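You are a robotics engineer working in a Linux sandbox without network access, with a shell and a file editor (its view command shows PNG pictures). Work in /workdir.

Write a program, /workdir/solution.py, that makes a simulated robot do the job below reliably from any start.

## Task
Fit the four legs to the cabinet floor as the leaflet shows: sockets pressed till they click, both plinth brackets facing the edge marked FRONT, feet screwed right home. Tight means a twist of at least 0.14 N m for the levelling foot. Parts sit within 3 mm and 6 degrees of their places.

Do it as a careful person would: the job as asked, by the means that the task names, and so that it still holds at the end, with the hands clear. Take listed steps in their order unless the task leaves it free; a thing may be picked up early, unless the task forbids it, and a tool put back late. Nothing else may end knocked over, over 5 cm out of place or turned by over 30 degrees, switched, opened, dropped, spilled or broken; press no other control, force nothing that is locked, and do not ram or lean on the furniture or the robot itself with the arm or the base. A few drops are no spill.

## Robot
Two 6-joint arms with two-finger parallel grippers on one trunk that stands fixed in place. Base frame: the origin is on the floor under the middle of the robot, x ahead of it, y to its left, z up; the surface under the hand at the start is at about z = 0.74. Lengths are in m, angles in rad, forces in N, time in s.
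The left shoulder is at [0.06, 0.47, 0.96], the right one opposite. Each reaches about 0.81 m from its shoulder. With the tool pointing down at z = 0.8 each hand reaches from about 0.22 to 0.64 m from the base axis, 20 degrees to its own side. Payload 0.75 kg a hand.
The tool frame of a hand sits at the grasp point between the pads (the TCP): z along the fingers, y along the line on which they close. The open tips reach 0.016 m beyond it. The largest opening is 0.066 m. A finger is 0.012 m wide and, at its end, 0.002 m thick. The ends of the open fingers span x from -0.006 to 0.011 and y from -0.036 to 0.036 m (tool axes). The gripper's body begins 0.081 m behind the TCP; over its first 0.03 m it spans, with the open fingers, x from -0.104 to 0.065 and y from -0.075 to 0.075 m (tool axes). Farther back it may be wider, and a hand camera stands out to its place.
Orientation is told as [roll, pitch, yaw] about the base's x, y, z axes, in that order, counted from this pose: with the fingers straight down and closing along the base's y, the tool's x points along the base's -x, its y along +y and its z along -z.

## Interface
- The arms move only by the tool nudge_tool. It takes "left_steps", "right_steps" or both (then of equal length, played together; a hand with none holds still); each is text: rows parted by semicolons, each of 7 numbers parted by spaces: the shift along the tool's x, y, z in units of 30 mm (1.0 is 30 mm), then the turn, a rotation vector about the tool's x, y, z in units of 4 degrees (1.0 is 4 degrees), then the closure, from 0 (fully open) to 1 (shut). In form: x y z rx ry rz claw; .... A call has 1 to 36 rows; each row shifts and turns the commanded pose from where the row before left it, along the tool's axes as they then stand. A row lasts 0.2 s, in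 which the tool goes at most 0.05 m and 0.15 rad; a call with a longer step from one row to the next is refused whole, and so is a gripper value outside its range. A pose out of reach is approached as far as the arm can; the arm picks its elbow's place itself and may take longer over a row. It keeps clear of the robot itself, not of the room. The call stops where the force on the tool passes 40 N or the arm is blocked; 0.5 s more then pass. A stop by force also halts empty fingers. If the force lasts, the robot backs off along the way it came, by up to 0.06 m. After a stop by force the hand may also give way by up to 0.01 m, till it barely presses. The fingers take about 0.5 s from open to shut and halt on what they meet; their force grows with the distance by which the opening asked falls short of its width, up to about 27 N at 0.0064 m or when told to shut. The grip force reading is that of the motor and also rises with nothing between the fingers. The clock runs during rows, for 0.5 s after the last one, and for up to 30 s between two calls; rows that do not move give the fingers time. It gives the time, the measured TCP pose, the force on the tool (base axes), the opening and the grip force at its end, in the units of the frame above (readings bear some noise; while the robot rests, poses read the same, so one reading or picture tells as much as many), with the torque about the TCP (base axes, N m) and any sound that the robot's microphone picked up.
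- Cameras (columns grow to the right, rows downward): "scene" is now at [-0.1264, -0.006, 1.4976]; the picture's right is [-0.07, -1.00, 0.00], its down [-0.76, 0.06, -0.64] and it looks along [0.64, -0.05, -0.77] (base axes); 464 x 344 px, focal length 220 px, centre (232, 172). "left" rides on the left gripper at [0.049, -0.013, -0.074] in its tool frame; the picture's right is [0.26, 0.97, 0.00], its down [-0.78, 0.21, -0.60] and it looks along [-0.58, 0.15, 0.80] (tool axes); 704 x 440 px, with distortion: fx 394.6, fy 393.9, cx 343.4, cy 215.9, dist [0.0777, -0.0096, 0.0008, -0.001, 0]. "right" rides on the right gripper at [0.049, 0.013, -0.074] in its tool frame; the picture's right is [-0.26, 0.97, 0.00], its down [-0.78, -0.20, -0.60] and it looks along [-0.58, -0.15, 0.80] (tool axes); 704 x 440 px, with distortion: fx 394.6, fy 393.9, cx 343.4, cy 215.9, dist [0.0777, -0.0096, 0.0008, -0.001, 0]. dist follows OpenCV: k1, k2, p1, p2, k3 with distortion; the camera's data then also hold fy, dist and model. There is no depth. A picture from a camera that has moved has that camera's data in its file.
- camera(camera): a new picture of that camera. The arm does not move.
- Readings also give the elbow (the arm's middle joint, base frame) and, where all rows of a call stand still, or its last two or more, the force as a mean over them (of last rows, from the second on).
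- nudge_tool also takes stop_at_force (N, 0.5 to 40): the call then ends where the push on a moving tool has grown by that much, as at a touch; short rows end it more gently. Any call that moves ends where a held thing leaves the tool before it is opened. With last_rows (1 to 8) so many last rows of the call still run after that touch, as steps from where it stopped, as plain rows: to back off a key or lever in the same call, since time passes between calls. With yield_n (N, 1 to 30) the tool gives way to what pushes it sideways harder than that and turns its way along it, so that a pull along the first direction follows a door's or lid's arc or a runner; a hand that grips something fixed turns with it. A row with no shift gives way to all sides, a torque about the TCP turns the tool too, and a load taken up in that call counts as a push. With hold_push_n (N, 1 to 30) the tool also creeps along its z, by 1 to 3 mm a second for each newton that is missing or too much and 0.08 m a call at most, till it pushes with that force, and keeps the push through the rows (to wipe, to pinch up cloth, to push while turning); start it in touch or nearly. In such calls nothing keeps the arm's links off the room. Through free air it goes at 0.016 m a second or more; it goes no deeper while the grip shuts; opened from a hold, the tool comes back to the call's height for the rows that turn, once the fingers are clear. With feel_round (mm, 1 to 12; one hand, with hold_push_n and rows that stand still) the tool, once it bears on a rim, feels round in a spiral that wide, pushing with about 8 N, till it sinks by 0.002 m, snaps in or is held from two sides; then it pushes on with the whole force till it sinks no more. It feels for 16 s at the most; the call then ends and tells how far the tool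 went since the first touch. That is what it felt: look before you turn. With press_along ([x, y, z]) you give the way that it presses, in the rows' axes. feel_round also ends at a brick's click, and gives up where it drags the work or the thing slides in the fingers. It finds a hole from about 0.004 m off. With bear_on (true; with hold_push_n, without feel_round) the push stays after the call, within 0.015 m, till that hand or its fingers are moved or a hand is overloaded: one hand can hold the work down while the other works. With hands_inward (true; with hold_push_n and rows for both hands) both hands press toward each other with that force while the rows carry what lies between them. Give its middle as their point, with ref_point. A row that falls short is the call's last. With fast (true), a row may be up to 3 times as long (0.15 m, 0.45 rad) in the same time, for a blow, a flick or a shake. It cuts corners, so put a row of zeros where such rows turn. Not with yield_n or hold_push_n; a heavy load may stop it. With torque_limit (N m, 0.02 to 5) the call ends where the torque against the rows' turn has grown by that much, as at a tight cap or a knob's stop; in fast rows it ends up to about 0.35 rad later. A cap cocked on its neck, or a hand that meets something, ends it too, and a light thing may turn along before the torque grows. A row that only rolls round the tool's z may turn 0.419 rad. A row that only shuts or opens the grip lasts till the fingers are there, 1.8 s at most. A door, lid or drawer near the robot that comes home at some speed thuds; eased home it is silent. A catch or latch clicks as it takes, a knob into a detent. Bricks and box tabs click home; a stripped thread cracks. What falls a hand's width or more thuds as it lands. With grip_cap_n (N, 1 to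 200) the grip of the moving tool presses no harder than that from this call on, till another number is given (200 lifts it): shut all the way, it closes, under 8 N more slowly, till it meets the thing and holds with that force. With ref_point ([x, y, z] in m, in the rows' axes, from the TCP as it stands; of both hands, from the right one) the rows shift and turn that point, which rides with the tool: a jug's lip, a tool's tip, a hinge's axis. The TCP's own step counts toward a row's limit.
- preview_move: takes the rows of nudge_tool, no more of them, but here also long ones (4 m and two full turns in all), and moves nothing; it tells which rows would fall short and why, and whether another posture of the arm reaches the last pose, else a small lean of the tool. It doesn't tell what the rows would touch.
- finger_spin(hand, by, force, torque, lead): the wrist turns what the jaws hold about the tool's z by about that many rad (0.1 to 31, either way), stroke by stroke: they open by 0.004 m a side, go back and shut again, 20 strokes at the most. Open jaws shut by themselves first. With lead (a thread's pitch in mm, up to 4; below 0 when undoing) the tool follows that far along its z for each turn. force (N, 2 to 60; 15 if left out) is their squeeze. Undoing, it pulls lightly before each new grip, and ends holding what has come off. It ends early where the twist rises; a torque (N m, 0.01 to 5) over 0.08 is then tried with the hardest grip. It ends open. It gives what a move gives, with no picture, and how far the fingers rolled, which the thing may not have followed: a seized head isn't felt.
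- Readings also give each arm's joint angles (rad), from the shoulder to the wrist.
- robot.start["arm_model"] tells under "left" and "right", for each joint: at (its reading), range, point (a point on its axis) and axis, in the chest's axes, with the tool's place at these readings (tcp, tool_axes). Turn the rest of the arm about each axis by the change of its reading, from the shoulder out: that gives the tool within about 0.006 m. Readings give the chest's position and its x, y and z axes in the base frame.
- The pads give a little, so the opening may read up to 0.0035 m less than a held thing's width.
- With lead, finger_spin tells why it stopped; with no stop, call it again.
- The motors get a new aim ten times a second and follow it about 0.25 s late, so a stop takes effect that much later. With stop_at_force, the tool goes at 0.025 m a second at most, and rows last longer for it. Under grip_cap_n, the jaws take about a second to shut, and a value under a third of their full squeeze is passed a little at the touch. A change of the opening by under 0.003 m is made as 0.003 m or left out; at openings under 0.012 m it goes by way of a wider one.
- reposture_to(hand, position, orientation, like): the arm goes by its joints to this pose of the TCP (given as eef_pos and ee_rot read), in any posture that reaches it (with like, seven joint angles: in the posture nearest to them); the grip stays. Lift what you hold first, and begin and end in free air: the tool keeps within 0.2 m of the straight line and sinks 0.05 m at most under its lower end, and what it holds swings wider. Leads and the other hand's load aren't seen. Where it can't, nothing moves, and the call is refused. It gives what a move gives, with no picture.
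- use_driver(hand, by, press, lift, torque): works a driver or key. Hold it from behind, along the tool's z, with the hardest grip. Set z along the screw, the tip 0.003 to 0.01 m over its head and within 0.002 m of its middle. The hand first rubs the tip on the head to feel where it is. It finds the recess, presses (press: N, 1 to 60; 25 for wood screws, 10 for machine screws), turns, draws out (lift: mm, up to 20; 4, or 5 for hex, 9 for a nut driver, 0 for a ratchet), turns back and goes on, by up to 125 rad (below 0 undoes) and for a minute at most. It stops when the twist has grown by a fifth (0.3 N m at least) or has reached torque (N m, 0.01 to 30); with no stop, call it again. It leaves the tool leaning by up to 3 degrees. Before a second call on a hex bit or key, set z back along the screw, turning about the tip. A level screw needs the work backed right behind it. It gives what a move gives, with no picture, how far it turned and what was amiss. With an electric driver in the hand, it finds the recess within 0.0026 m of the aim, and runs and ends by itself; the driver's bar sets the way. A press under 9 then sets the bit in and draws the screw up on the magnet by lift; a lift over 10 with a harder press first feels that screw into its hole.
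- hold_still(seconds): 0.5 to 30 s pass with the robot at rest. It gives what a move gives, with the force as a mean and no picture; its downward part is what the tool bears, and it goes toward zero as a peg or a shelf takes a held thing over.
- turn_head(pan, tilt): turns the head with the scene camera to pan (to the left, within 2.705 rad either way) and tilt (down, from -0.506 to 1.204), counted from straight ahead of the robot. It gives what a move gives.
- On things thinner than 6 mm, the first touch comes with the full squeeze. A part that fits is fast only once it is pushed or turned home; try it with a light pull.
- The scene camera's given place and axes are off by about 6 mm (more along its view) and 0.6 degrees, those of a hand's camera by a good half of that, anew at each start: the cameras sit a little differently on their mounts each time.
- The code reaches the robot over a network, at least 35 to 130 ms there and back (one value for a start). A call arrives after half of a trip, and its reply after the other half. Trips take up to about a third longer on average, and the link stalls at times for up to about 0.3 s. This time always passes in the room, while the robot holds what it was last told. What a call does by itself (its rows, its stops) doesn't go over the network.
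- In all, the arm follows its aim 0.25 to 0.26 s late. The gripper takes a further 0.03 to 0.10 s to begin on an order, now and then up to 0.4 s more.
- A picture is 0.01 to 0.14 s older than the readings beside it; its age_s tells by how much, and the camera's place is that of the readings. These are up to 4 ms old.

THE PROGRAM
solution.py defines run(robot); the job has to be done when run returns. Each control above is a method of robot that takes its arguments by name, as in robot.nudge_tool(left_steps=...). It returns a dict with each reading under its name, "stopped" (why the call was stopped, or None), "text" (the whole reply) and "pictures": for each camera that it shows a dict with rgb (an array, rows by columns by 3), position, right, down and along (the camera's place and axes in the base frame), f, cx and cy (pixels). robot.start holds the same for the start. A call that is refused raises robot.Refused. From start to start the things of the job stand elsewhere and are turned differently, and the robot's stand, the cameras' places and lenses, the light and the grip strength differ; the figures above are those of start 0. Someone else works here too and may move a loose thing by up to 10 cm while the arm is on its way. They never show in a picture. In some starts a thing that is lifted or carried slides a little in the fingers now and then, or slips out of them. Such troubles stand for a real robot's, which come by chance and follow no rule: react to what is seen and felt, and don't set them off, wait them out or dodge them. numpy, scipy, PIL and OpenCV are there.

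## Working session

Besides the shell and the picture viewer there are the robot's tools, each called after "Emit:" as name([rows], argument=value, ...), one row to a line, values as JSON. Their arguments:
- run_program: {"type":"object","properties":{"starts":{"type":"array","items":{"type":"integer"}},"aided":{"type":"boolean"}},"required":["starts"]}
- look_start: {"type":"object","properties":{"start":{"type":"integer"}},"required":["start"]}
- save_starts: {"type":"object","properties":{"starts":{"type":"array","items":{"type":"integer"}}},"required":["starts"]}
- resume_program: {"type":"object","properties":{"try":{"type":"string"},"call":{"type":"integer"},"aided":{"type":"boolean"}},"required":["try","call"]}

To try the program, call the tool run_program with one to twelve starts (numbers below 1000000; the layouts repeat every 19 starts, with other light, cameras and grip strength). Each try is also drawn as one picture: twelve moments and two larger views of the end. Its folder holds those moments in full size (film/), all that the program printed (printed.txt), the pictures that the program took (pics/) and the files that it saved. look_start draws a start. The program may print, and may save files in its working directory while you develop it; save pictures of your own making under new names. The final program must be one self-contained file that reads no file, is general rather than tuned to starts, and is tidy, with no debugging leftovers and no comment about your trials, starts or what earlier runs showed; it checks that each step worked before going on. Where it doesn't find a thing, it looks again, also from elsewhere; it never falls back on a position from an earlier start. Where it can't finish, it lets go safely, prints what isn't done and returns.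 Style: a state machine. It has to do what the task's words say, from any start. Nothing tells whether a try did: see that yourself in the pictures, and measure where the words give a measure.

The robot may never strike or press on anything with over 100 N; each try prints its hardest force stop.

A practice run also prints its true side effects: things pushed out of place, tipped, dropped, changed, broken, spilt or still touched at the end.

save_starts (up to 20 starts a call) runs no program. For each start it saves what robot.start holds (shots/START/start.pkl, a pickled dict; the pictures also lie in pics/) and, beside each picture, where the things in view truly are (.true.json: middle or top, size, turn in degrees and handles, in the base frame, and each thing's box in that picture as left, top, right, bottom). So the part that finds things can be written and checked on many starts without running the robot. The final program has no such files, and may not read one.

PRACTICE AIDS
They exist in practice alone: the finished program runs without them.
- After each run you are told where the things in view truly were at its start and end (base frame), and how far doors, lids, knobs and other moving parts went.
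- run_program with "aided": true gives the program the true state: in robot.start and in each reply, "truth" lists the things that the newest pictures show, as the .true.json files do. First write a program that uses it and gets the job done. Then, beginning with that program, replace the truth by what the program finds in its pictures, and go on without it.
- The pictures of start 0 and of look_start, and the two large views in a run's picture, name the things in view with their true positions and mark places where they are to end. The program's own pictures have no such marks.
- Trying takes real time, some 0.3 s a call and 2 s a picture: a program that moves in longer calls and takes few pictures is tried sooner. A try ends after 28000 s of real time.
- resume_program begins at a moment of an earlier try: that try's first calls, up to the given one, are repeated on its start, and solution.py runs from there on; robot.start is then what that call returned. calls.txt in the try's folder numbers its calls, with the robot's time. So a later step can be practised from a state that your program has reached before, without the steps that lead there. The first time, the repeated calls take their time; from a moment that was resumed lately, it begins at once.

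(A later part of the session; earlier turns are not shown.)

```bash
cd /workdir; cat src/00_head.py src/10_geometry.py src/20_shapes.py src/22_models.py
```

```text
"""Fits the four legs to the cabinet floor: sockets, tubes, plinth brackets, then feet.

The hand cameras measure everything against edge models of the parts. The floor itself
serves to calibrate the arms, and is drawn nearer for the legs that are out of reach.
"""

import copy

import cv2
import numpy as np
from scipy.spatial import ConvexHull
from scipy.spatial.transform import Rotation
# ----------------------------------------------------------------------------
# Rigid-body helpers
# ----------------------------------------------------------------------------

DEG = np.pi / 180
UP = np.array([0.0, 0.0, 1.0])
TOOL_DOWN = np.diag([-1.0, 1.0, -1.0])


def unit(v):
    v = np.asarray(v, float)
    return v / np.maximum(np.linalg.norm(v, axis=-1, keepdims=True), 1e-12)


def wrap(angle, period=2 * np.pi):
    return (angle + period / 2) % period - period / 2


def exp_rot(vector):
    return cv2.Rodrigues(np.array(vector, float))[0]


def log_rot(matrix):
    return Rotation.from_matrix(matrix).as_rotvec()


def nearest_rotation(matrix):
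    u, _, vt = np.linalg.svd(matrix)
    return u @ vt


def frame(position=(0, 0, 0), rotation=None):
    pose = np.eye(4)
    pose[:3, 3] = position
    if rotation is not None:
        pose[:3, :3] = rotation
    return pose


def upright(x=0.0, y=0.0, z=0.0, yaw=0.0):
    return frame((x, y, z), exp_rot((0, 0, yaw)))


def tool_at(position, yaw=0.0, tilt=0.0):
    """A tool that points down, or forward by its tilt, and faces the way of its yaw."""
    return frame(position, exp_rot((0, 0, yaw)) @ exp_rot((0, -tilt, 0)) @ TOOL_DOWN)


def inverse(pose):
    return frame(-pose[:3, :3].T @ pose[:3, 3], pose[:3, :3].T)


def moved(pose, points):
    return np.asarray(points, float) @ pose[:3, :3].T + pose[:3, 3]


def shifted(pose, offset):
    """The pose shifted along the axes it is given in."""
    return frame(pose[:3, 3] + offset, pose[:3, :3])


def raised(pose, height):
    return shifted(pose, height * UP)


def apart(pose, other):
    return np.linalg.norm(pose[:3, 3] - other[:3, 3])


def nudged(pose, twist):
    """The pose shifted and turned along its own axes."""
    return pose @ frame(twist[:3], exp_rot(twist[3:]))


def gap(pose, other):
    """The twist that takes pose to other, in the axes of pose."""
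    step = inverse(pose) @ other
    return np.r_[step[:3, 3], log_rot(step[:3, :3])]


def transport(pose):
    """The matrix that turns a twist in the axes of a pose into one in the axes it is given in."""
    turn = pose[:3, :3]
    return np.block([[turn, np.cross(pose[:3, 3], turn.T).T], [np.zeros((3, 3)), turn]])


def blend(pose, other, share):
    return nudged(pose, share * gap(pose, other))


def yaw_of(pose):
    return np.arctan2(pose[1, 0] - pose[0, 1], pose[0, 0] + pose[1, 1])


def lean_of(pose):
    return np.arccos(np.clip(pose[2, 2], -1, 1))


def levelled(pose, z=None):
    return upright(pose[0, 3], pose[1, 3], pose[2, 3] if z is None else z, yaw_of(pose))


def slid(pose, seen):
    """The pose slid and turned over the table to where it was seen, at its own height and lean."""
    turn = exp_rot((0, 0, yaw_of(seen[:3, :3] @ pose[:3, :3].T)))
    return frame((*seen[:2, 3], pose[2, 3]), turn @ pose[:3, :3])


def spread(shift, height, lean, turn):
    """Standard deviations of a pose: sideways and up in mm, lean and turn in degrees."""
    return np.array([shift / 1e3, shift / 1e3, height / 1e3, lean * DEG, lean * DEG, turn * DEG])


def doubt_of(sigma, pivot=(0, 0, 0)):
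    """The covariance of a twist whose parts are independent about a pivot."""
    carry = transport(frame(pivot))
    return carry @ np.diag(np.square(sigma)) @ carry.T

# ----------------------------------------------------------------------------
# Edge models of the parts
# ----------------------------------------------------------------------------

class Shape:
    """Sampled edges of a thing, and the convex solids that can hide them.

    An edge's side is +1 where the thing's own colour lies to the left of it, seen
    from above; otherwise the side is worked out from the silhouette."""

    def __init__(self, colour):
        self.colour = colour
        self.points, self.tangents, self.sides = [], [], []
        self.solids, self.corners, self.barrels = [], [], []

    def edge(self, points, tangents, side=0):
        self.points.append(points)
        self.tangents.append(np.broadcast_to(unit(tangents), points.shape))
        self.sides.append(np.full(len(points), side))

    def line(self, a, b, count, side=0):
        a, b = np.array(a, float), np.array(b, float)
        self.edge(a + np.outer((np.arange(count) + 0.5) / count, b - a), b - a, side)

    def arc(self, radius, z, count, centre=(0, 0), span=(0, 2 * np.pi), side=0):
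        a = span[0] + (span[1] - span[0]) * (np.arange(count) + 0.5) / count
        self.edge(np.c_[centre[0] + radius * np.cos(a), centre[1] + radius * np.sin(a), np.full(count, z)],
                  np.c_[-np.sin(a), np.cos(a), np.zeros(count)], side)

    def rectangle(self, xs, ys, z, counts, side=0):
        corners = [(xs[0], ys[0], z), (xs[1], ys[0], z), (xs[1], ys[1], z), (xs[0], ys[1], z)]
        for i in range(4):
            self.line(corners[i], corners[(i + 1) % 4], counts[i % 2], side)

    def hull(self, corners):
        planes = np.unique(ConvexHull(corners).equations.round(7), axis=0)
        self.solids.append(planes)
        self.corners.append(np.array(corners))

    def prism(self, polygon, zs):
        self.hull([(x, y, z) for x, y in polygon for z in zs])

    def box(self, xs, ys, zs, counts, solid=True):
        if solid:
            self.prism([(x, y) for x in xs for y in ys], zs)
        for z in zs:
            self.rectangle(xs, ys, z, counts)
        for x in xs:
            for y in ys:
                self.line((x, y, zs[0]), (x, y, zs[1]), counts[2])

    def cylinder(self, radius, zs, counts, centre=(0, 0), rims=(0, 1), solid=True):
        if solid:
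            self.prism(ring_points(radius, np.arange(32) * np.pi / 16) + centre, zs)
        for i in rims:
            self.arc(radius, zs[i], counts[0], centre)
        self.barrels.append((np.array(centre, float), radius, zs, counts[1]))

    def samples(self, eye):
        """All edge samples, with the outlines of the cylinders as seen from the eye."""
        extra = Shape(self.colour)
        for centre, radius, zs, count in self.barrels:
            offset = eye[:2] - centre
            half = np.arccos(min(radius / np.linalg.norm(offset), 1.0))
            for a in np.arctan2(offset[1], offset[0]) + np.array([half, -half]):
                x, y = centre + radius * np.array([np.cos(a), np.sin(a)])
                extra.line((x, y, zs[0]), (x, y, zs[1]), count)
        return (np.vstack(self.points + extra.points), np.vstack(self.tangents + extra.tangents),
                np.concatenate(self.sides + extra.sides))

    def blocks(self, eye, points, length=1.0, margin=0.0):
        """Whether the sight lines from the eye to the points pass through the shape."""
        hit = np.zeros(len(points), bool)
        rays = points - eye
        for planes in self.solids:
            depth = planes[:, :3] @ eye + planes[:, 3] - margin
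            rate = rays @ planes[:, :3].T
            rate[np.abs(rate) < 1e-12] = 1e-12
            cross = -depth / rate
            enter = np.where(rate < 0, cross, 0.0).max(1)
            leave = np.where(rate > 0, cross, length).min(1)
            hit |= np.maximum(enter, 0) < np.minimum(leave, length)
        return hit


# Every part's frame has its origin on the leg's axis, in the face that it rests on when fitted.
# The floor's frame lies in the middle of its top, with x pointing away from the FRONT edge.
FLOOR_HALF = (0.140, 0.182)
FLOOR_THICK = 0.018
LABEL_X, LABEL_HALF = (-0.134, -0.0895), 0.0597
LEG_X, LEG_Y = 0.085, 0.135
PEG_X, PEG_Y, PEG_LENGTH = 0.026, 0.016, 0.011
SOCKET_TOP = 0.030
TENON_LENGTH, FLANGE_TOP, TUBE_TOP = 0.024, 0.010, 0.0616
STEM_LENGTH, DISC_TOP = 0.0277, 0.014
BRACKET_TOP = 0.015
RACK_TOP = 0.028
CORNERS = [(1, 1), (1, -1), (-1, 1), (-1, -1)]


def ring_points(radius, angles):
    return np.c_[radius * np.cos(angles), radius * np.sin(angles)]


def floor_shape():
    shape = Shape("white")
    shape.rectangle((-FLOOR_HALF[0], FLOOR_HALF[0]), (-FLOOR_HALF[1], FLOOR_HALF[1]), 0, (70, 90), 1)
    shape.rectangle(LABEL_X, (-LABEL_HALF, LABEL_HALF), 0, (12, 30), -1)
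    for a, b in CORNERS:
        for c, d in CORNERS:
            shape.arc(0.0047, 0, 12, (a * LEG_X + c * PEG_X, b * LEG_Y + d * PEG_Y), side=-1)
    shape.corners.append(np.array([(a * FLOOR_HALF[0], b * FLOOR_HALF[1], 0) for a, b in CORNERS]))
    return shape


def leaflet_shape():
    """The card that leans back on the table; its frame lies in the middle of its lower edge."""
    shape = Shape("white")
    half, rise = np.array([0, 0.212, 0]), 0.304 * np.array([np.sin(33 * DEG), 0, np.cos(33 * DEG)])
    outline = [half, -half, rise - half, rise + half]
    for i in range(4):
        shape.line(outline[i], outline[(i + 1) % 4], 25, 1)
    for k in range(12):
        shape.corners.append(np.array([w * half + (k + step) / 12 * rise for w in (1, -1) for step in (0, 1)]))
    return shape


def pocket_shape():
    """The piece of the rack round one of its pockets."""
    shape = Shape("wood")
    shape.prism([(0.04 * a, 0.04 * b) for a, b in CORNERS], (0, RACK_TOP))
    return shape


def socket_shape():
    shape = Shape("black")
    boss, mouth, pocket, plate, chamfer = 0.0201, 0.014, 0.01243, 0.005, 0.0015
    shape.box((-0.038, 0.038), (-0.028, 0.028), (0.0003, plate - 0.0003), (24, 18, 0))
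    shape.box((-boss, boss), (-boss, boss), (plate, SOCKET_TOP), (16, 16, 8), solid=False)
    wall = [(boss, plate), (boss, SOCKET_TOP), (mouth, SOCKET_TOP), (pocket, SOCKET_TOP - chamfer), (pocket, plate)]
    for quarter in range(4):
        shape.hull(moved(upright(yaw=quarter * np.pi / 2), [(x, w * x, z) for x, z in wall for w in (1, -1)]))
    shape.prism([(a * boss, b * boss) for a, b in CORNERS], (plate, SOCKET_TOP - 2 * chamfer))
    shape.corners += [np.array([(a * PEG_X, b * PEG_Y, -PEG_LENGTH)]) for a, b in CORNERS]
    shape.rectangle((-mouth, mouth), (-mouth, mouth), SOCKET_TOP, (10, 10))
    shape.rectangle((-pocket, pocket), (-pocket, pocket), SOCKET_TOP - chamfer, (10, 10), 1)
    return shape


def tube_shape():
    shape = Shape("black")
    shape.box((-0.012, 0.012), (-0.012, 0.012), (0.001 - TENON_LENGTH, 0), (8, 8, 8))
    shape.cylinder(0.020, (0, FLANGE_TOP - 0.0005), (48, 3))
    shape.cylinder(0.016, (FLANGE_TOP, TUBE_TOP - 0.0007), (48, 24), solid=False)
    shape.prism(ring_points(0.016, np.arange(32) * np.pi / 16), (FLANGE_TOP, TUBE_TOP - 0.0018))
    for eighth in range(8):
        angles = (eighth + np.linspace(0, 1, 5)) * np.pi / 4
        shape.hull([(x, y, TUBE_TOP - drop) for radius, drop in ((0.016, 0.0025), (0.016, 0.0007), (0.0153, 0))
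                    for x, y in ring_points(radius, angles)])
    shape.arc(0.013, TUBE_TOP, 36)
    shape.arc(0.0114, TUBE_TOP - 0.00155, 48, side=1)
    return shape


def foot_shape():
    shape = Shape("grey")
    shape.cylinder(0.026, (0.0015, DISC_TOP - 0.0015), (60, 4))
    shape.cylinder(0.0245, (0, DISC_TOP), (60, 0))
    shape.cylinder(0.0097, (0.001 - STEM_LENGTH, 0), (16, 10), rims=(0,))
    return shape


def bracket_shape():
    shape = Shape("orange")
    inner, outer, neck, gap_angle = 0.0165, 0.021, 0.0076, 46 * DEG
    back, face, half = -0.028, -0.0324, 0.0238
    neck_angle, heights = np.arcsin(neck / outer), (0, BRACKET_TOP)
    for z in heights:
        shape.arc(inner, z, 36, span=(gap_angle, 2 * np.pi - gap_angle))
        shape.arc(outer, z, 18, span=(gap_angle, np.pi - neck_angle))
        shape.arc(outer, z, 18, span=(np.pi + neck_angle, 2 * np.pi - gap_angle))
        for y in (neck, -neck):
            shape.line((-outer, y, z), (back, y, z), 3)
    cuts = np.linspace(gap_angle, 2 * np.pi - gap_angle, 13)
    for a, b in zip(cuts, cuts[1:]):
        shape.prism(np.vstack([ring_points(outer, np.linspace(a, b, 4)), ring_points(inner + 0.0003, [a, b])]), heights)
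    for radius in (inner, outer):
        for x, y in ring_points(radius, [gap_angle, -gap_angle]):
            shape.line((x, y, 0), (x, y, BRACKET_TOP), 5)
    shape.prism([(x, y) for x in (back, -inner - 0.001) for y in (-neck, neck)], heights)
    shape.box((face, back), (-half, half), heights, (1, 18, 5))
    return shape


def finger_shape(opening):
    """Both fingers in the tool's frame: their sharp outer edges, and their bulk as far back as the camera sees."""
    shape = Shape("black")
    for w in (1, -1):
        tip = np.array([(x, w * (opening / 2 + y), 0.016) for x in (-0.0014, 0.0083) for y in (0, 0.0021)])
        root = np.array([(x, w * (opening / 2 + y), -0.035) for x in (-0.0196, 0.0187) for y in (0.005, 0.0239)])
        shape.hull(np.vstack([tip, tip + 1.6 * (root - tip)]))
        shape.line(tip[0], tip[2], 8)
        shape.line(tip[0], root[0], 30)
        shape.line(tip[3], root[3], 30)
    return shape



FLOOR, LEAFLET, POCKET = floor_shape(), leaflet_shape(), pocket_shape()
```

```bash
cd /workdir; cat src/30_vision.py src/40_arm.py
```

```text
# ----------------------------------------------------------------------------
# Fitting the models to pictures
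# ----------------------------------------------------------------------------

class Picture:
    """One camera picture. pose is where the camera is believed to be; screens are
    the shapes that stand in its view, as (shape, pose in the camera's frame, margin)."""

    def __init__(self, data):
        self.rgb = np.asarray(data["rgb"], np.float32)
        self.size = np.array(self.rgb.shape[1::-1])
        self.focal = np.array([data["f"], data.get("fy", data["f"])], float)
        self.centre = np.array([data["cx"], data["cy"]], float)
        self.dist = np.array(data.get("dist", np.zeros(5)), float)
        self.pose = frame(data["position"], nearest_rotation(np.array([data["right"], data["down"], data["along"]]).T))
        self.screens = []
        self.channels = {}

    def showing(self, rgb):
        """A picture of the same camera with other contents."""
        other = copy.copy(self)
        other.rgb, other.screens, other.channels = rgb, [], {}
        return other

    def pixels(self, points):
        """Pixels of points given in the camera's frame."""
        xy = np.clip(points[..., :2] / np.maximum(points[..., 2:], 1e-4), -1.5, 1.5)
        x, y = xy[..., 0], xy[..., 1]
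        k1, k2, p1, p2, k3 = self.dist
        r2 = x * x + y * y
        gain = 1 + r2 * (k1 + r2 * (k2 + r2 * k3))
        return np.stack([x * gain + 2 * p1 * x * y + p2 * (r2 + 2 * x * x),
                         y * gain + p1 * (r2 + 2 * y * y) + 2 * p2 * x * y], -1) * self.focal + self.centre

    def project(self, points):
        return self.pixels(moved(inverse(self.pose), points))

    def on_plane(self, pixels, z):
        """Where the sight lines of the pixels meet the level z."""
        matrix = np.array([[self.focal[0], 0, self.centre[0]], [0, self.focal[1], self.centre[1]], [0, 0, 1]])
        flat = cv2.undistortPoints(np.array(pixels, float).reshape(-1, 1, 2), matrix, self.dist)[:, 0]
        rays = np.c_[flat, np.ones(len(flat))] @ self.pose[:3, :3].T
        return self.pose[:3, 3] + rays * ((z - self.pose[2, 3]) / np.minimum(rays[:, 2], -1e-3))[:, None]

    def inside(self, pixels, border=3):
        return np.all((pixels >= border) & (pixels < self.size - border), -1)

    def channel(self, colour):
        """The picture in values in which things of that colour are low."""
        if colour not in self.channels:
            rgb = cv2.GaussianBlur(self.rgb, (0, 0), 0.8)
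            r, g, b = rgb.transpose(2, 0, 1)
            if colour == "black":
                layers = [np.log(rgb.mean(2) + 25)]
            elif colour == "white":
                layers = [-np.log(np.minimum(r, b) + 60)]
            elif colour == "orange":
                layers = [2.0 * np.log((g + 20) / (r + 20)), 0.4 * np.log(r + 25)]
            else:
                layers = [1.5 * np.log((r + 25) / (b + 25)), np.log(g + 25)]
            self.channels[colour] = [layer.astype(np.float32) for layer in layers]
        return self.channels[colour]

    def edge_maps(self, colour):
        """Half-size maps of how near an edge of each direction is: sixteen directions in
        which the colour begins, then eight for edges of either sign."""
        if (colour, "edges") not in self.channels:
            small = [cv2.resize(layer, None, fx=0.5, fy=0.5, interpolation=cv2.INTER_AREA) for layer in self.channel(colour)]
            slopes = np.array([[cv2.Sobel(layer, -1, dx, 1 - dx) / 8 for dx in (1, 0)] for layer in small])
            total = np.sum(slopes ** 2, (0, 1)) + 1e-9
            maps = np.empty((24,) + total.shape, np.float32)
            for k in range(8):
                across = np.float32(np.cos(k * np.pi / 8)) * slopes[:, 0] + np.float32(np.sin(k * np.pi / 8)) * slopes[:, 1]
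                power = np.sum(across ** 2, 0)
                strength = np.maximum(np.sqrt(power) * (power / total) ** 4 - 0.008, 0)
                strength /= strength + 0.04
                for index, part in ((k, across[0] < 0), (k + 8, across[0] >= 0)):
                    widened = cv2.dilate(strength * part, np.ones((3, 3), np.uint8))
                    maps[index] = 0.7 * cv2.GaussianBlur(widened, (0, 0), 1.0) + 0.3 * strength * part
                maps[k + 16] = np.maximum(maps[k], maps[k + 8])
            self.channels[colour, "edges"] = maps
        return self.channels[colour, "edges"]

    def hidden(self, points):
        """Whether points in the camera's frame lie behind one of the screens."""
        hit = np.zeros(len(points), bool)
        for shape, pose, margin in self.screens:
            back = inverse(pose)
            hit |= shape.blocks(back[:3, 3], moved(back, points), margin=margin)
        return hit

    def covered(self):
        """A half-size mask of what the screens hide."""
        grid = np.stack(np.meshgrid(np.arange(4, self.size[0], 8), np.arange(4, self.size[1], 8)), -1)
        rays = np.c_[(grid.reshape(-1, 2) - self.centre) / self.focal, np.ones(grid.size // 2)]
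        mask = self.hidden(0.15 * rays).reshape(grid.shape[:2]).astype(np.uint8)
        return cv2.dilate(cv2.resize(mask, tuple(self.size // 2), interpolation=cv2.INTER_NEAREST), np.ones((7, 7))) > 0

    def shows(self, colour):
        """A half-size mask of where there may be something of that colour."""
        free = ~self.covered()

        def low(name, by):
            layer = cv2.resize(self.channel(name)[0], tuple(self.size // 2), interpolation=cv2.INTER_AREA)
            return free & (layer < np.percentile(layer[free], 60) - by)

        if colour == "blue":
            r, _, b = cv2.resize(self.rgb, tuple(self.size // 2), interpolation=cv2.INTER_AREA).transpose(2, 0, 1)
            return cv2.dilate(np.uint8(b > 1.25 * r + 10), np.ones((3, 3))) > 0
        if colour == "grey":
            mask, share = ~low("black", 0.75) & (low("grey", 0.25) | low("black", 0.15)), 0.5
        else:
            mask, share = (low("black", 0.4), 0.5) if colour == "black" else (low("orange", 0.25), 0.15)
        return cv2.GaussianBlur(np.float32(mask), (0, 0), 5) > share

    def spots(self, mask, z, step, within=2.0):
        """The points of a level grid over the table that show within a half-size mask."""
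        grid = np.mgrid[0.18:0.92:step, -0.66:0.66:step].reshape(2, -1).T
        points = moved(inverse(self.pose), np.c_[grid, np.full(len(grid), z)])
        pixels = self.pixels(points)
        index = np.flatnonzero(self.inside(pixels) & (points[:, 2] > 0.05) & (np.linalg.norm(points, axis=1) < within))
        x, y = (pixels[index] / 2).astype(int).T
        return grid[index[mask[y, x]]]


class Outline:
    """The visible edge samples of a shape at a pose in the camera's frame. A whole
    outline keeps those that lie outside the picture or behind its screens."""

    def __init__(self, picture, shape, pose, whole=False):
        eye = inverse(pose)[:3, 3]
        points, tangents, sides = shape.samples(eye)
        placed = moved(pose, points)
        index = np.flatnonzero((placed[:, 2] > 0.01) & (whole | picture.inside(picture.pixels(placed))))
        index = index[~shape.blocks(eye, points[index], margin=-0.0002)]
        index = index if whole else index[~picture.hidden(placed[index])]
        points, tangents, sides = points[index], tangents[index], sides[index].astype(float)
        sight = points - eye
        left = unit(np.cross(tangents, sight)) * np.linalg.norm(sight, axis=1, keepdims=True) * 2 / picture.focal[0]
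        covered = [shape.blocks(eye, points + way * left, length=9.0).astype(float) for way in (1, -1)]
        self.sides = np.where(sides != 0, sides, covered[0] - covered[1])
        self.index, self.points, self.tangents = index, points, tangents
        self.pixels = picture.pixels(moved(pose, points))
        self.along = unit(picture.pixels(moved(pose, points + 1e-4 * tangents)) - self.pixels)
        self.normals = np.c_[self.along[:, 1], -self.along[:, 0]]


def edge_strength(picture, colour, outline, reach):
    """How much of an edge there is at each whole step across each sample, from -reach to reach."""
    steps = np.arange(-reach - 2, reach + 3, dtype=np.float32)
    grid = (outline.pixels[:, None, None] + outline.normals[:, None, None] * steps[:, None]
            + outline.along[:, None, None] * np.array([-1.5, 0, 1.5])[:, None, None]).astype(np.float32)
    grid = grid.reshape(-1, len(steps), 2)
    slopes = []
    for layer in picture.channel(colour):
        profile = cv2.remap(layer, grid, None, cv2.INTER_LINEAR, borderMode=cv2.BORDER_REPLICATE)
        profile = profile.reshape(-1, 3, len(steps)).mean(1)
        slopes.append((profile[:, 2:] - profile[:, :-2]) / 2)
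    strength = np.sqrt(sum(slope ** 2 for slope in slopes))
    if colour != "grey":
        strength[slopes[0] * outline.sides[:, None] > 0] = 0
    return strength


def find_edges(picture, colour, outline, reach):
    """For each sample the offset to the likeliest edge across it, and that edge's weight."""
    strength = edge_strength(picture, colour, outline, reach)
    before, here, after = strength[:, :-2], strength[:, 1:-1], strength[:, 2:]
    steps = np.arange(-reach, reach + 1)
    merit = np.where((here >= before) & (here > after), here / (here + 0.04), 0) * np.exp(-0.5 * (steps / (0.8 * reach)) ** 2)
    pick = (np.arange(len(here)), merit.argmax(1))
    bend = np.minimum(before[pick] - 2 * here[pick] + after[pick], -1e-9)
    offsets = steps[pick[1]] + np.clip(0.5 * (before[pick] - after[pick]) / bend, -0.5, 0.5)
    return offsets, np.where(merit[pick] > 0, np.clip((here[pick] - 0.012) / 0.03, 0, 1), 0)


class Fit:
    """A fitted pose in the camera's frame. match is the share of the sure edges that were
    found, support their number, and information what the picture alone tells of the pose."""

    def __init__(self, pose, match=0.0, support=0.0, information=np.zeros((6, 6))):
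        self.pose, self.match, self.support, self.information = pose, match, support, information


def pose_slopes(picture, pose, points, normals):
    """Pixels of the points, and how they move across their edges with a twist of the pose."""
    pixels = picture.pixels(moved(pose, points))
    step = 1e-5
    rate = np.stack([np.sum((picture.pixels(moved(pose, points + step * axis)) - pixels) * normals, 1)
                     for axis in np.eye(3)], 1) / step
    return pixels, np.c_[rate, np.cross(points, rate)]


def refine(picture, shape, pose, doubt, prior=None, reaches=(6, 4, 3, 2)):
    """Pulls a pose in the camera's frame onto the picture's edges. It is held to the prior
    pose as far as doubt, the covariance of its twist, demands."""
    prior = pose if prior is None else prior
    stiffness = np.linalg.inv(doubt)
    for reach in reaches:
        outline = Outline(picture, shape, pose)
        if len(outline.points) < 8:
            return Fit(pose)
        offsets, weights = find_edges(picture, shape.colour, outline, reach)
        targets = outline.pixels + outline.normals * offsets[:, None]
        for width in (0.7 * reach, 0.45 * reach, 0.3 * reach):
            pixels, slopes = pose_slopes(picture, pose, outline.points, outline.normals)
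            misses = np.sum((targets - pixels) * outline.normals, 1)
            trust = weights / (1 + (misses / max(width, 0.8)) ** 2) ** 2 / max(width, 0.8) ** 2
            information = slopes.T @ (slopes * trust[:, None])
            pull = slopes.T @ (trust * misses) - stiffness @ gap(prior, pose)
            pose = nudged(pose, np.linalg.solve(information + stiffness, pull))
    hits = weights * np.exp(-0.5 * (misses / 1.2) ** 2)
    sure = outline.sides != 0
    return Fit(pose, hits[sure].sum() / max(sure.sum(), 1), hits.sum(), information)


def merits(picture, colour, outline, poses, covered=None):
    """How well the outline lies on the picture's edges at each of many poses in the camera's frame."""
    keep = slice(None, None, 1 + len(outline.points) // 110)
    sides = outline.sides[keep] * (colour != "grey")
    turns = poses[:, :3, :3].transpose(0, 2, 1).astype(np.float32)
    points = outline.points[keep].astype(np.float32) @ turns + poses[:, None, :3, 3].astype(np.float32)
    tangents = outline.tangents[keep].astype(np.float32) @ turns
    along = tangents[..., :2] - points[..., :2] * (tangents[..., 2:] / points[..., 2:])
    direction = np.rint(np.arctan2(-along[..., 0], along[..., 1]) * (8 / np.pi)).astype(int)
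    layer = np.where(sides == 0, 16 + direction % 8, (direction + 8 * (sides < 0)) % 16)
    pixels = picture.pixels(points)
    x, y = np.clip(np.rint(pixels / 2 - 0.25).astype(int), 0, picture.size // 2 - 1).transpose(2, 0, 1)
    seen = picture.inside(pixels) if covered is None else picture.inside(pixels) & ~covered[y, x]
    return np.where(seen, picture.edge_maps(colour)[layer, y, x], 0.15).mean(1)


def twisted(pose, twists):
    """The poses that many twists lead to."""
    steps = np.tile(np.eye(4), (len(twists), 1, 1))
    steps[:, :3, :3] = Rotation.from_rotvec(twists[:, 3:]).as_matrix()
    steps[:, :3, 3] = twists[:, :3]
    return pose @ steps


def locate(picture, shape, pose, doubt, count=2000, tries=3):
    """Searches round a pose in the camera's frame, as far as the doubt in it suggests,
    and refines the likeliest finds."""
    outline = Outline(picture, shape, pose)
    if len(outline.points) < 8:
        return Fit(pose)
    random, root = np.random.default_rng(0), np.linalg.cholesky(doubt)

    def rate(draws):
        return merits(picture, shape.colour, outline, twisted(pose, draws @ root.T)) * (1 - 0.006 * np.sum(draws ** 2, 1))

    draws = random.normal(size=(count, 6))
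    draws = draws[np.argsort(-rate(draws))[:12]]
    for width in (0.3, 0.15, 0.07):
        near = draws[:, None] + random.normal(size=(12, 40, 6)) * width * (np.arange(40) > 0)[:, None]
        rating = rate(near.reshape(-1, 6)).reshape(12, 40)
        draws = near[np.arange(12), rating.argmax(1)]
    starts = [pose] + list(twisted(pose, draws[np.argsort(-rating.max(1))[:tries]] @ root.T))
    return max((refine(picture, shape, start, doubt, pose) for start in starts), key=lambda fit: fit.support * (1 + fit.match))



def detect(picture, shape, rest, spots, yaws, spacing, most):
    """The likeliest poses of a shape that lies in its resting pose at one of the spots, turned by one of the yaws."""
    view, covered = inverse(picture.pose), picture.covered()
    tiles = np.floor(spots / (4 * spacing))
    ratings, poses = [np.zeros(0)], [np.zeros((0, 4, 4))]
    for tile in np.unique(tiles, axis=0):
        here = spots[np.all(tiles == tile, 1)]
        for k, yaw in enumerate(yaws):
            middle = upright(*here.mean(0), 0, yaw) @ rest
            if k % 3 == 0:
                outline = Outline(picture, shape, view @ middle, whole=True)
            poses.append(np.tile(middle, (len(here), 1, 1)))
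            poses[-1][:, :2, 3] += here - here.mean(0)
            ratings.append(merits(picture, shape.colour, outline, view @ poses[-1], covered))
    ratings, poses, finds = np.concatenate(ratings), np.concatenate(poses), []
    while len(finds) < most and ratings.max(initial=0) > 0.25:
        finds.append(poses[ratings.argmax()])
        ratings[np.linalg.norm(poses[:, :2, 3] - finds[-1][:2, 3], axis=1) < spacing] = 0
    return finds
# ----------------------------------------------------------------------------
# One arm: its true pose, and moves that allow for its sag and friction
# ----------------------------------------------------------------------------

JOINTS = [0, 1, 3, 4, 5, 6]
FULL_OPENING, FULL_SQUEEZE = 0.066, 200
SAG = np.array([0, -21, -6, 0, 0, 0]) / 1e3
PLAY = np.array([3.6, 13, 2, 0.3, 0.3, 2]) / 1e3
STIFFNESS = np.array([65, 215, 215, 31, 60, 20])
# Joint offsets, tool twist, give of four joints under gravity, and the shoulder's twist.
ERROR_SIGMA = np.r_[np.array([1.5, 1, 1, 3.5, 2.5, 3]) * DEG, spread(0.7, 1.5, 0.2, 0.2),
                    [0.02, 0.03, 0.03, 0.04], spread(1.5, 1.5, 0.3, 0.3)]
STILL = np.zeros(6)


def screws(axes, pivots, point):
    """Columns of the shift and turn at a point for unit turns about the axes."""
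    return np.vstack([np.cross(axes, point - pivots).T, axes.T])


def split(pose, other):
    """The way between two poses as rows that the robot accepts."""
    way = gap(pose, other)
    count = int(max(np.linalg.norm(way[:3]) / 0.049, np.linalg.norm(way[3:]) / 0.147)) + 1
    stops = [blend(pose, other, k / count) for k in range(count + 1)]
    return [gap(a, b) for a, b in zip(stops, stops[1:])]


class Arm:
    """Poses are those of the true tool. goal holds the joint angles that the last row was to
    reach, aim what the motors were told for that, slack the part of it that friction takes, and
    load the part that makes the tool push."""

    def __init__(self, robot, side):
        self.robot, self.side = robot, side
        self.sign = 1 if side == "left" else -1
        model, chest = robot.start["arm_model"][side], np.array(robot.start["chest position"])
        self.zero = np.array(model["at"])[JOINTS]
        self.limits = np.array(model["range"])[JOINTS].T
        self.pivots = np.array(model["point"])[JOINTS] + chest
        self.axes = unit(np.array(model["axis"])[JOINTS])
        self.tip = frame(model["tcp"] + chest, nearest_rotation(np.array(model["tool_axes"]).T))
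        self.shoulder = self.pivots[1]
        self.span = np.linalg.norm(np.diff(self.pivots[[1, 2, 4]], axis=0), axis=1).sum()
        self.lowest_rise = np.arcsin(unit(self.pivots[2] - self.shoulder)[2]) - (self.limits[1, 1] - self.zero[1])
        self.hand_length = np.linalg.norm(self.tip[:3, 3] - self.pivots[4])
        self.lens = Picture(robot.start["pictures"][side])
        self.drawn_mount = self.mount = inverse(self.tip) @ self.lens.pose
        self.errors = np.zeros(len(ERROR_SIGMA))
        self.slack = self.load = STILL
        self.claw = 0.0
        self.clicks = 0
        self.read(robot.start)
        self.goal = self.angles
        self.anchor()

    # Kinematics

    def chain(self, angles):
        """The tool's pose as it is read, and each joint's pivot and axis, at these angles."""
        pose, pivots, axes = np.eye(4), np.empty((6, 3)), np.empty((6, 3))
        for j in range(6):
            pivots[j], axes[j] = moved(pose, self.pivots[j]), pose[:3, :3] @ self.axes[j]
            turn = exp_rot(self.axes[j] * (angles[j] - self.zero[j]))
            pose = pose @ frame(self.pivots[j] - turn @ self.pivots[j], turn)
        return pose @ self.tip, pivots, axes

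    def levers(self, angles):
        """How gravity bears on the second to fifth joint."""
        pose, pivots, axes = self.chain(angles)
        arms = np.array([(pivots[2] + pivots[4]) / 2, pivots[4], pose[:3, 3], pose[:3, 3]]) - pivots[1:5]
        return arms[:, 0] * axes[1:5, 1] - arms[:, 1] * axes[1:5, 0]

    def true_chain(self, angles):
        offsets = self.errors[:6] + np.r_[0, self.levers(angles) * self.errors[12:16], 0]
        pose, pivots, axes = self.chain(angles + offsets)
        stand = nudged(frame(self.shoulder), self.errors[16:]) @ frame(-self.shoulder)
        return stand @ nudged(pose, self.errors[6:12]), moved(stand, pivots), axes @ stand[:3, :3].T

    def error_slopes(self, angles):
        """The tool's pose, and how it shifts and turns in the base's axes with each error."""
        pose, pivots, axes = self.true_chain(angles)
        joints = screws(axes, pivots, pose[:3, 3])
        stand = np.c_[np.eye(6)[:, :3], screws(np.eye(3), self.shoulder, pose[:3, 3])]
        return pose, np.c_[joints, np.kron(np.eye(2), pose[:3, :3]), joints[:, 1:5] * self.levers(angles), stand]

    def solve(self, target, angles, chain):
        """The joint angles near the given ones that bring the chain closest to the target."""
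        for _ in range(40):
            pose, pivots, axes = chain(angles)
            miss = np.r_[target[:3, 3] - pose[:3, 3], log_rot(target[:3, :3] @ pose[:3, :3].T)]
            if np.abs(miss).max() < 2e-5:
                break
            slopes = screws(axes, pivots, pose[:3, 3])
            step = np.linalg.solve(slopes.T @ slopes + 2e-5 * np.eye(6), slopes.T @ miss)
            angles = np.clip(angles + step * min(1, 0.3 / np.abs(step).max()), *self.limits)
        return angles

    def wrist(self, poses):
        """The way from the shoulder to the wrist with the tool at these poses."""
        return poses[..., :3, 3] - self.hand_length * poses[..., :3, 2] - self.shoulder

    def posture(self, pose):
        """The joint angles for a pose, with the wrist wound up the least."""
        wrist = self.wrist(pose)
        plain = np.r_[self.axes[0, 2] * np.arctan2(wrist[1], wrist[0]), self.zero[1:3], 0, self.zero[4], 0]
        return self.solve(pose, plain, self.true_chain)

    def within_reach(self, pose, share=0.98):
        """The pose, drawn in toward the shoulder if it needs more than that share of the arm's span."""
        wrist = self.wrist(pose)
        excess = np.hypot(*wrist[:2]) - np.sqrt((share * self.span) ** 2 - wrist[2] ** 2)
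        return shifted(pose, -max(excess, 0) * unit(wrist * (1, 1, 0)))

    @property
    def pose(self):
        return self.true_chain(self.angles)[0]

    # Moves

    def read(self, reply):
        side = self.side
        turn = Rotation.from_euler("xyz", reply[side + "_ee_rot"]).as_matrix() @ TOOL_DOWN
        angles = np.array(reply[side + "_joint angles"])[JOINTS]
        self.angles = self.solve(frame(reply[side + "_eef_pos"], turn), angles, self.chain)
        self.opening = reply[side + "_opening"]
        self.force = np.array(reply[side + "_wrist_force"])
        self.listen(reply)
        if "commanded pose" in reply["text"]:
            self.slack, self.load, self.goal, self.aim = -SAG, STILL, self.angles, self.angles
        return reply

    def listen(self, reply):
        sounds = " ".join(line for line in reply["text"].splitlines() if line.startswith("heard"))
        self.clicks += "snap" in sounds or "click" in sounds

    def anchor(self, share=1.0):
        """Takes a share of the last miss to be lasting, so that the next rows make up for it."""
        self.goal = self.goal + share * (self.angles - self.goal)
        self.aim = self.goal + SAG + self.slack + self.load

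    def rows_to(self, target, push=0.0):
        """The rows that carry the motors' aim on to the target, and beyond it for a downward push."""
        goal = self.solve(target, self.goal, self.true_chain)
        self.slack = np.clip(self.slack + 2.3 * (goal - self.goal), -PLAY, PLAY)
        pose, pivots, axes = self.chain(goal)
        self.load = -push * screws(axes, pivots, pose[:3, 3])[2] / STIFFNESS
        aim = goal + SAG + self.slack + self.load
        rows = split(self.chain(self.aim)[0], self.chain(aim)[0])
        self.goal, self.aim = goal, aim
        return rows

    def steps(self, rows):
        values = [(*row[:3] / 0.03, *row[3:] / (4 * DEG), self.claw) for row in rows]
        return {self.side + "_steps": "; ".join(" ".join("%.5f" % value for value in row) for row in values)}

    def send(self, rows, **options):
        """Plays the rows and tells whether they ran to their end."""
        for first in range(0, len(rows), 36):
            if self.read(self.robot.nudge_tool(**self.steps(rows[first:first + 36]), **options))["stopped"]:
                return False
        return True

    def follow(self, *targets, speed=0.2, **options):
        """Goes on from the last goal through the targets in straight lines."""
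        pose, rows = self.true_chain(self.goal)[0], []
        for target in targets:
            way = gap(pose, target)
            count = int(max(np.linalg.norm(way[:3]) / (0.2 * speed), np.linalg.norm(way[3:]) / 0.13)) + 1
            for k in range(count):
                rows += self.rows_to(blend(pose, target, (k + 1) / count))
            pose = target
        return self.send(rows + [STILL], **options)

    def move(self, *targets, **options):
        """Goes through the targets from where the free tool truly is, which makes up for earlier misses."""
        self.anchor()
        return self.follow(*targets, **options)

    def press(self, *targets, push=0.0):
        """Goes through the targets, bearing down with about that force."""
        first, *others = [self.rows_to(target, push) for target in targets]
        return self.send([row / 2 for row in first for _ in range(2)] + sum(others, []) + [STILL])

    def line_up(self, target, point, heights, within):
        """Comes down toward the target by the given heights, till a point of the tool stands right above it."""
        for step, height in enumerate(heights):
            self.anchor(0.75 if step else 1.0)
            self.follow(raised(target, height))
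            miss = moved(self.pose, point) - moved(raised(target, height), point)
            askew = np.linalg.norm(gap(self.pose, target)[3:])
            log("line_up", step, np.round(miss * 1e3, 1), round(askew / DEG, 2))  #dbg
            if height == heights[-1] and np.linalg.norm(miss * (1, 1, 0.4)) < within and askew < within * 800 * DEG:
                break

    def roll(self, angle, **options):
        """Turns the tool about its own axis, by its last joint alone."""
        count = int(abs(angle) / 0.415) + 1
        return self.send([np.r_[0, 0, 0, 0, 0, angle / count]] * count + [STILL], **options)

    def centre_on(self, target):
        """Rolls the open hand round to a pose on its own axis, and makes up for its drift."""
        self.roll((self.posture(target) - self.angles)[5] * np.sign(self.axes[5] @ self.tip[:3, 2]))
        self.line_up(target, np.zeros(3), (0, 0, 0, 0), 0.002)

    def grip(self, opening, squeeze=FULL_SQUEEZE):
        self.claw = float(np.clip(1 - opening / FULL_OPENING, 0, 1))
        self.send([STILL] * 2, grip_cap_n=squeeze)

    # The hand's camera

    def look(self):
        reply = self.robot.camera(camera=self.side)
        self.listen(reply)
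        picture = Picture(reply["pictures"][self.side])
        self.angles = self.solve(picture.pose @ inverse(self.drawn_mount), self.angles, self.chain)
        return self.sited(picture, self.pose)

    def sited(self, picture, pose):
        """The picture as one that is taken with the tool at that pose."""
        picture.pose = pose @ self.mount
        picture.screens = [(finger_shape(self.opening), inverse(self.mount), 0.0007)]
        return picture

    def find_mount(self):
        """Learns where the camera sits on the hand from the fingers' edges. In the brightest
        of all its pictures so far, nothing else is dark."""
        self.lens.rgb = np.maximum(self.lens.rgb, self.look().rgb)
        drawn, fingers, doubt = inverse(self.drawn_mount), finger_shape(self.opening), doubt_of(spread(3.5, 7, 0.2, 0.2))
        outlines = self.lens.showing(np.maximum(self.lens.rgb, 0.5 * np.percentile(self.lens.rgb, 80)))
        fit = locate(outlines, fingers, drawn, doubt, count=12000)
        fit = refine(self.lens.showing(self.lens.rgb), fingers, fit.pose, doubt, drawn, reaches=(3, 2))
        log("mount", self.side, round(fit.match, 2), f6(gap(self.drawn_mount, inverse(fit.pose))))  #dbg
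        if fit.match > 0.85:
            self.mount = inverse(fit.pose)
        return fit.match > 0.85


def move_together(paths):
    """Takes each arm through its own list of poses, all in step and in short rows."""
    rows = {}
    for arm, path in paths.items():
        rows[arm] = [np.sum(arm.rows_to(pose), 0) for pose in path] + [STILL]
    for first in range(0, len(rows[arm]), 36):
        steps = {key: text for arm in paths for key, text in arm.steps(rows[arm][first:first + 36]).items()}
        reply = arm.robot.nudge_tool(**steps)
        for arm in paths:
            arm.read(reply)
        if reply["stopped"]:
            break
```

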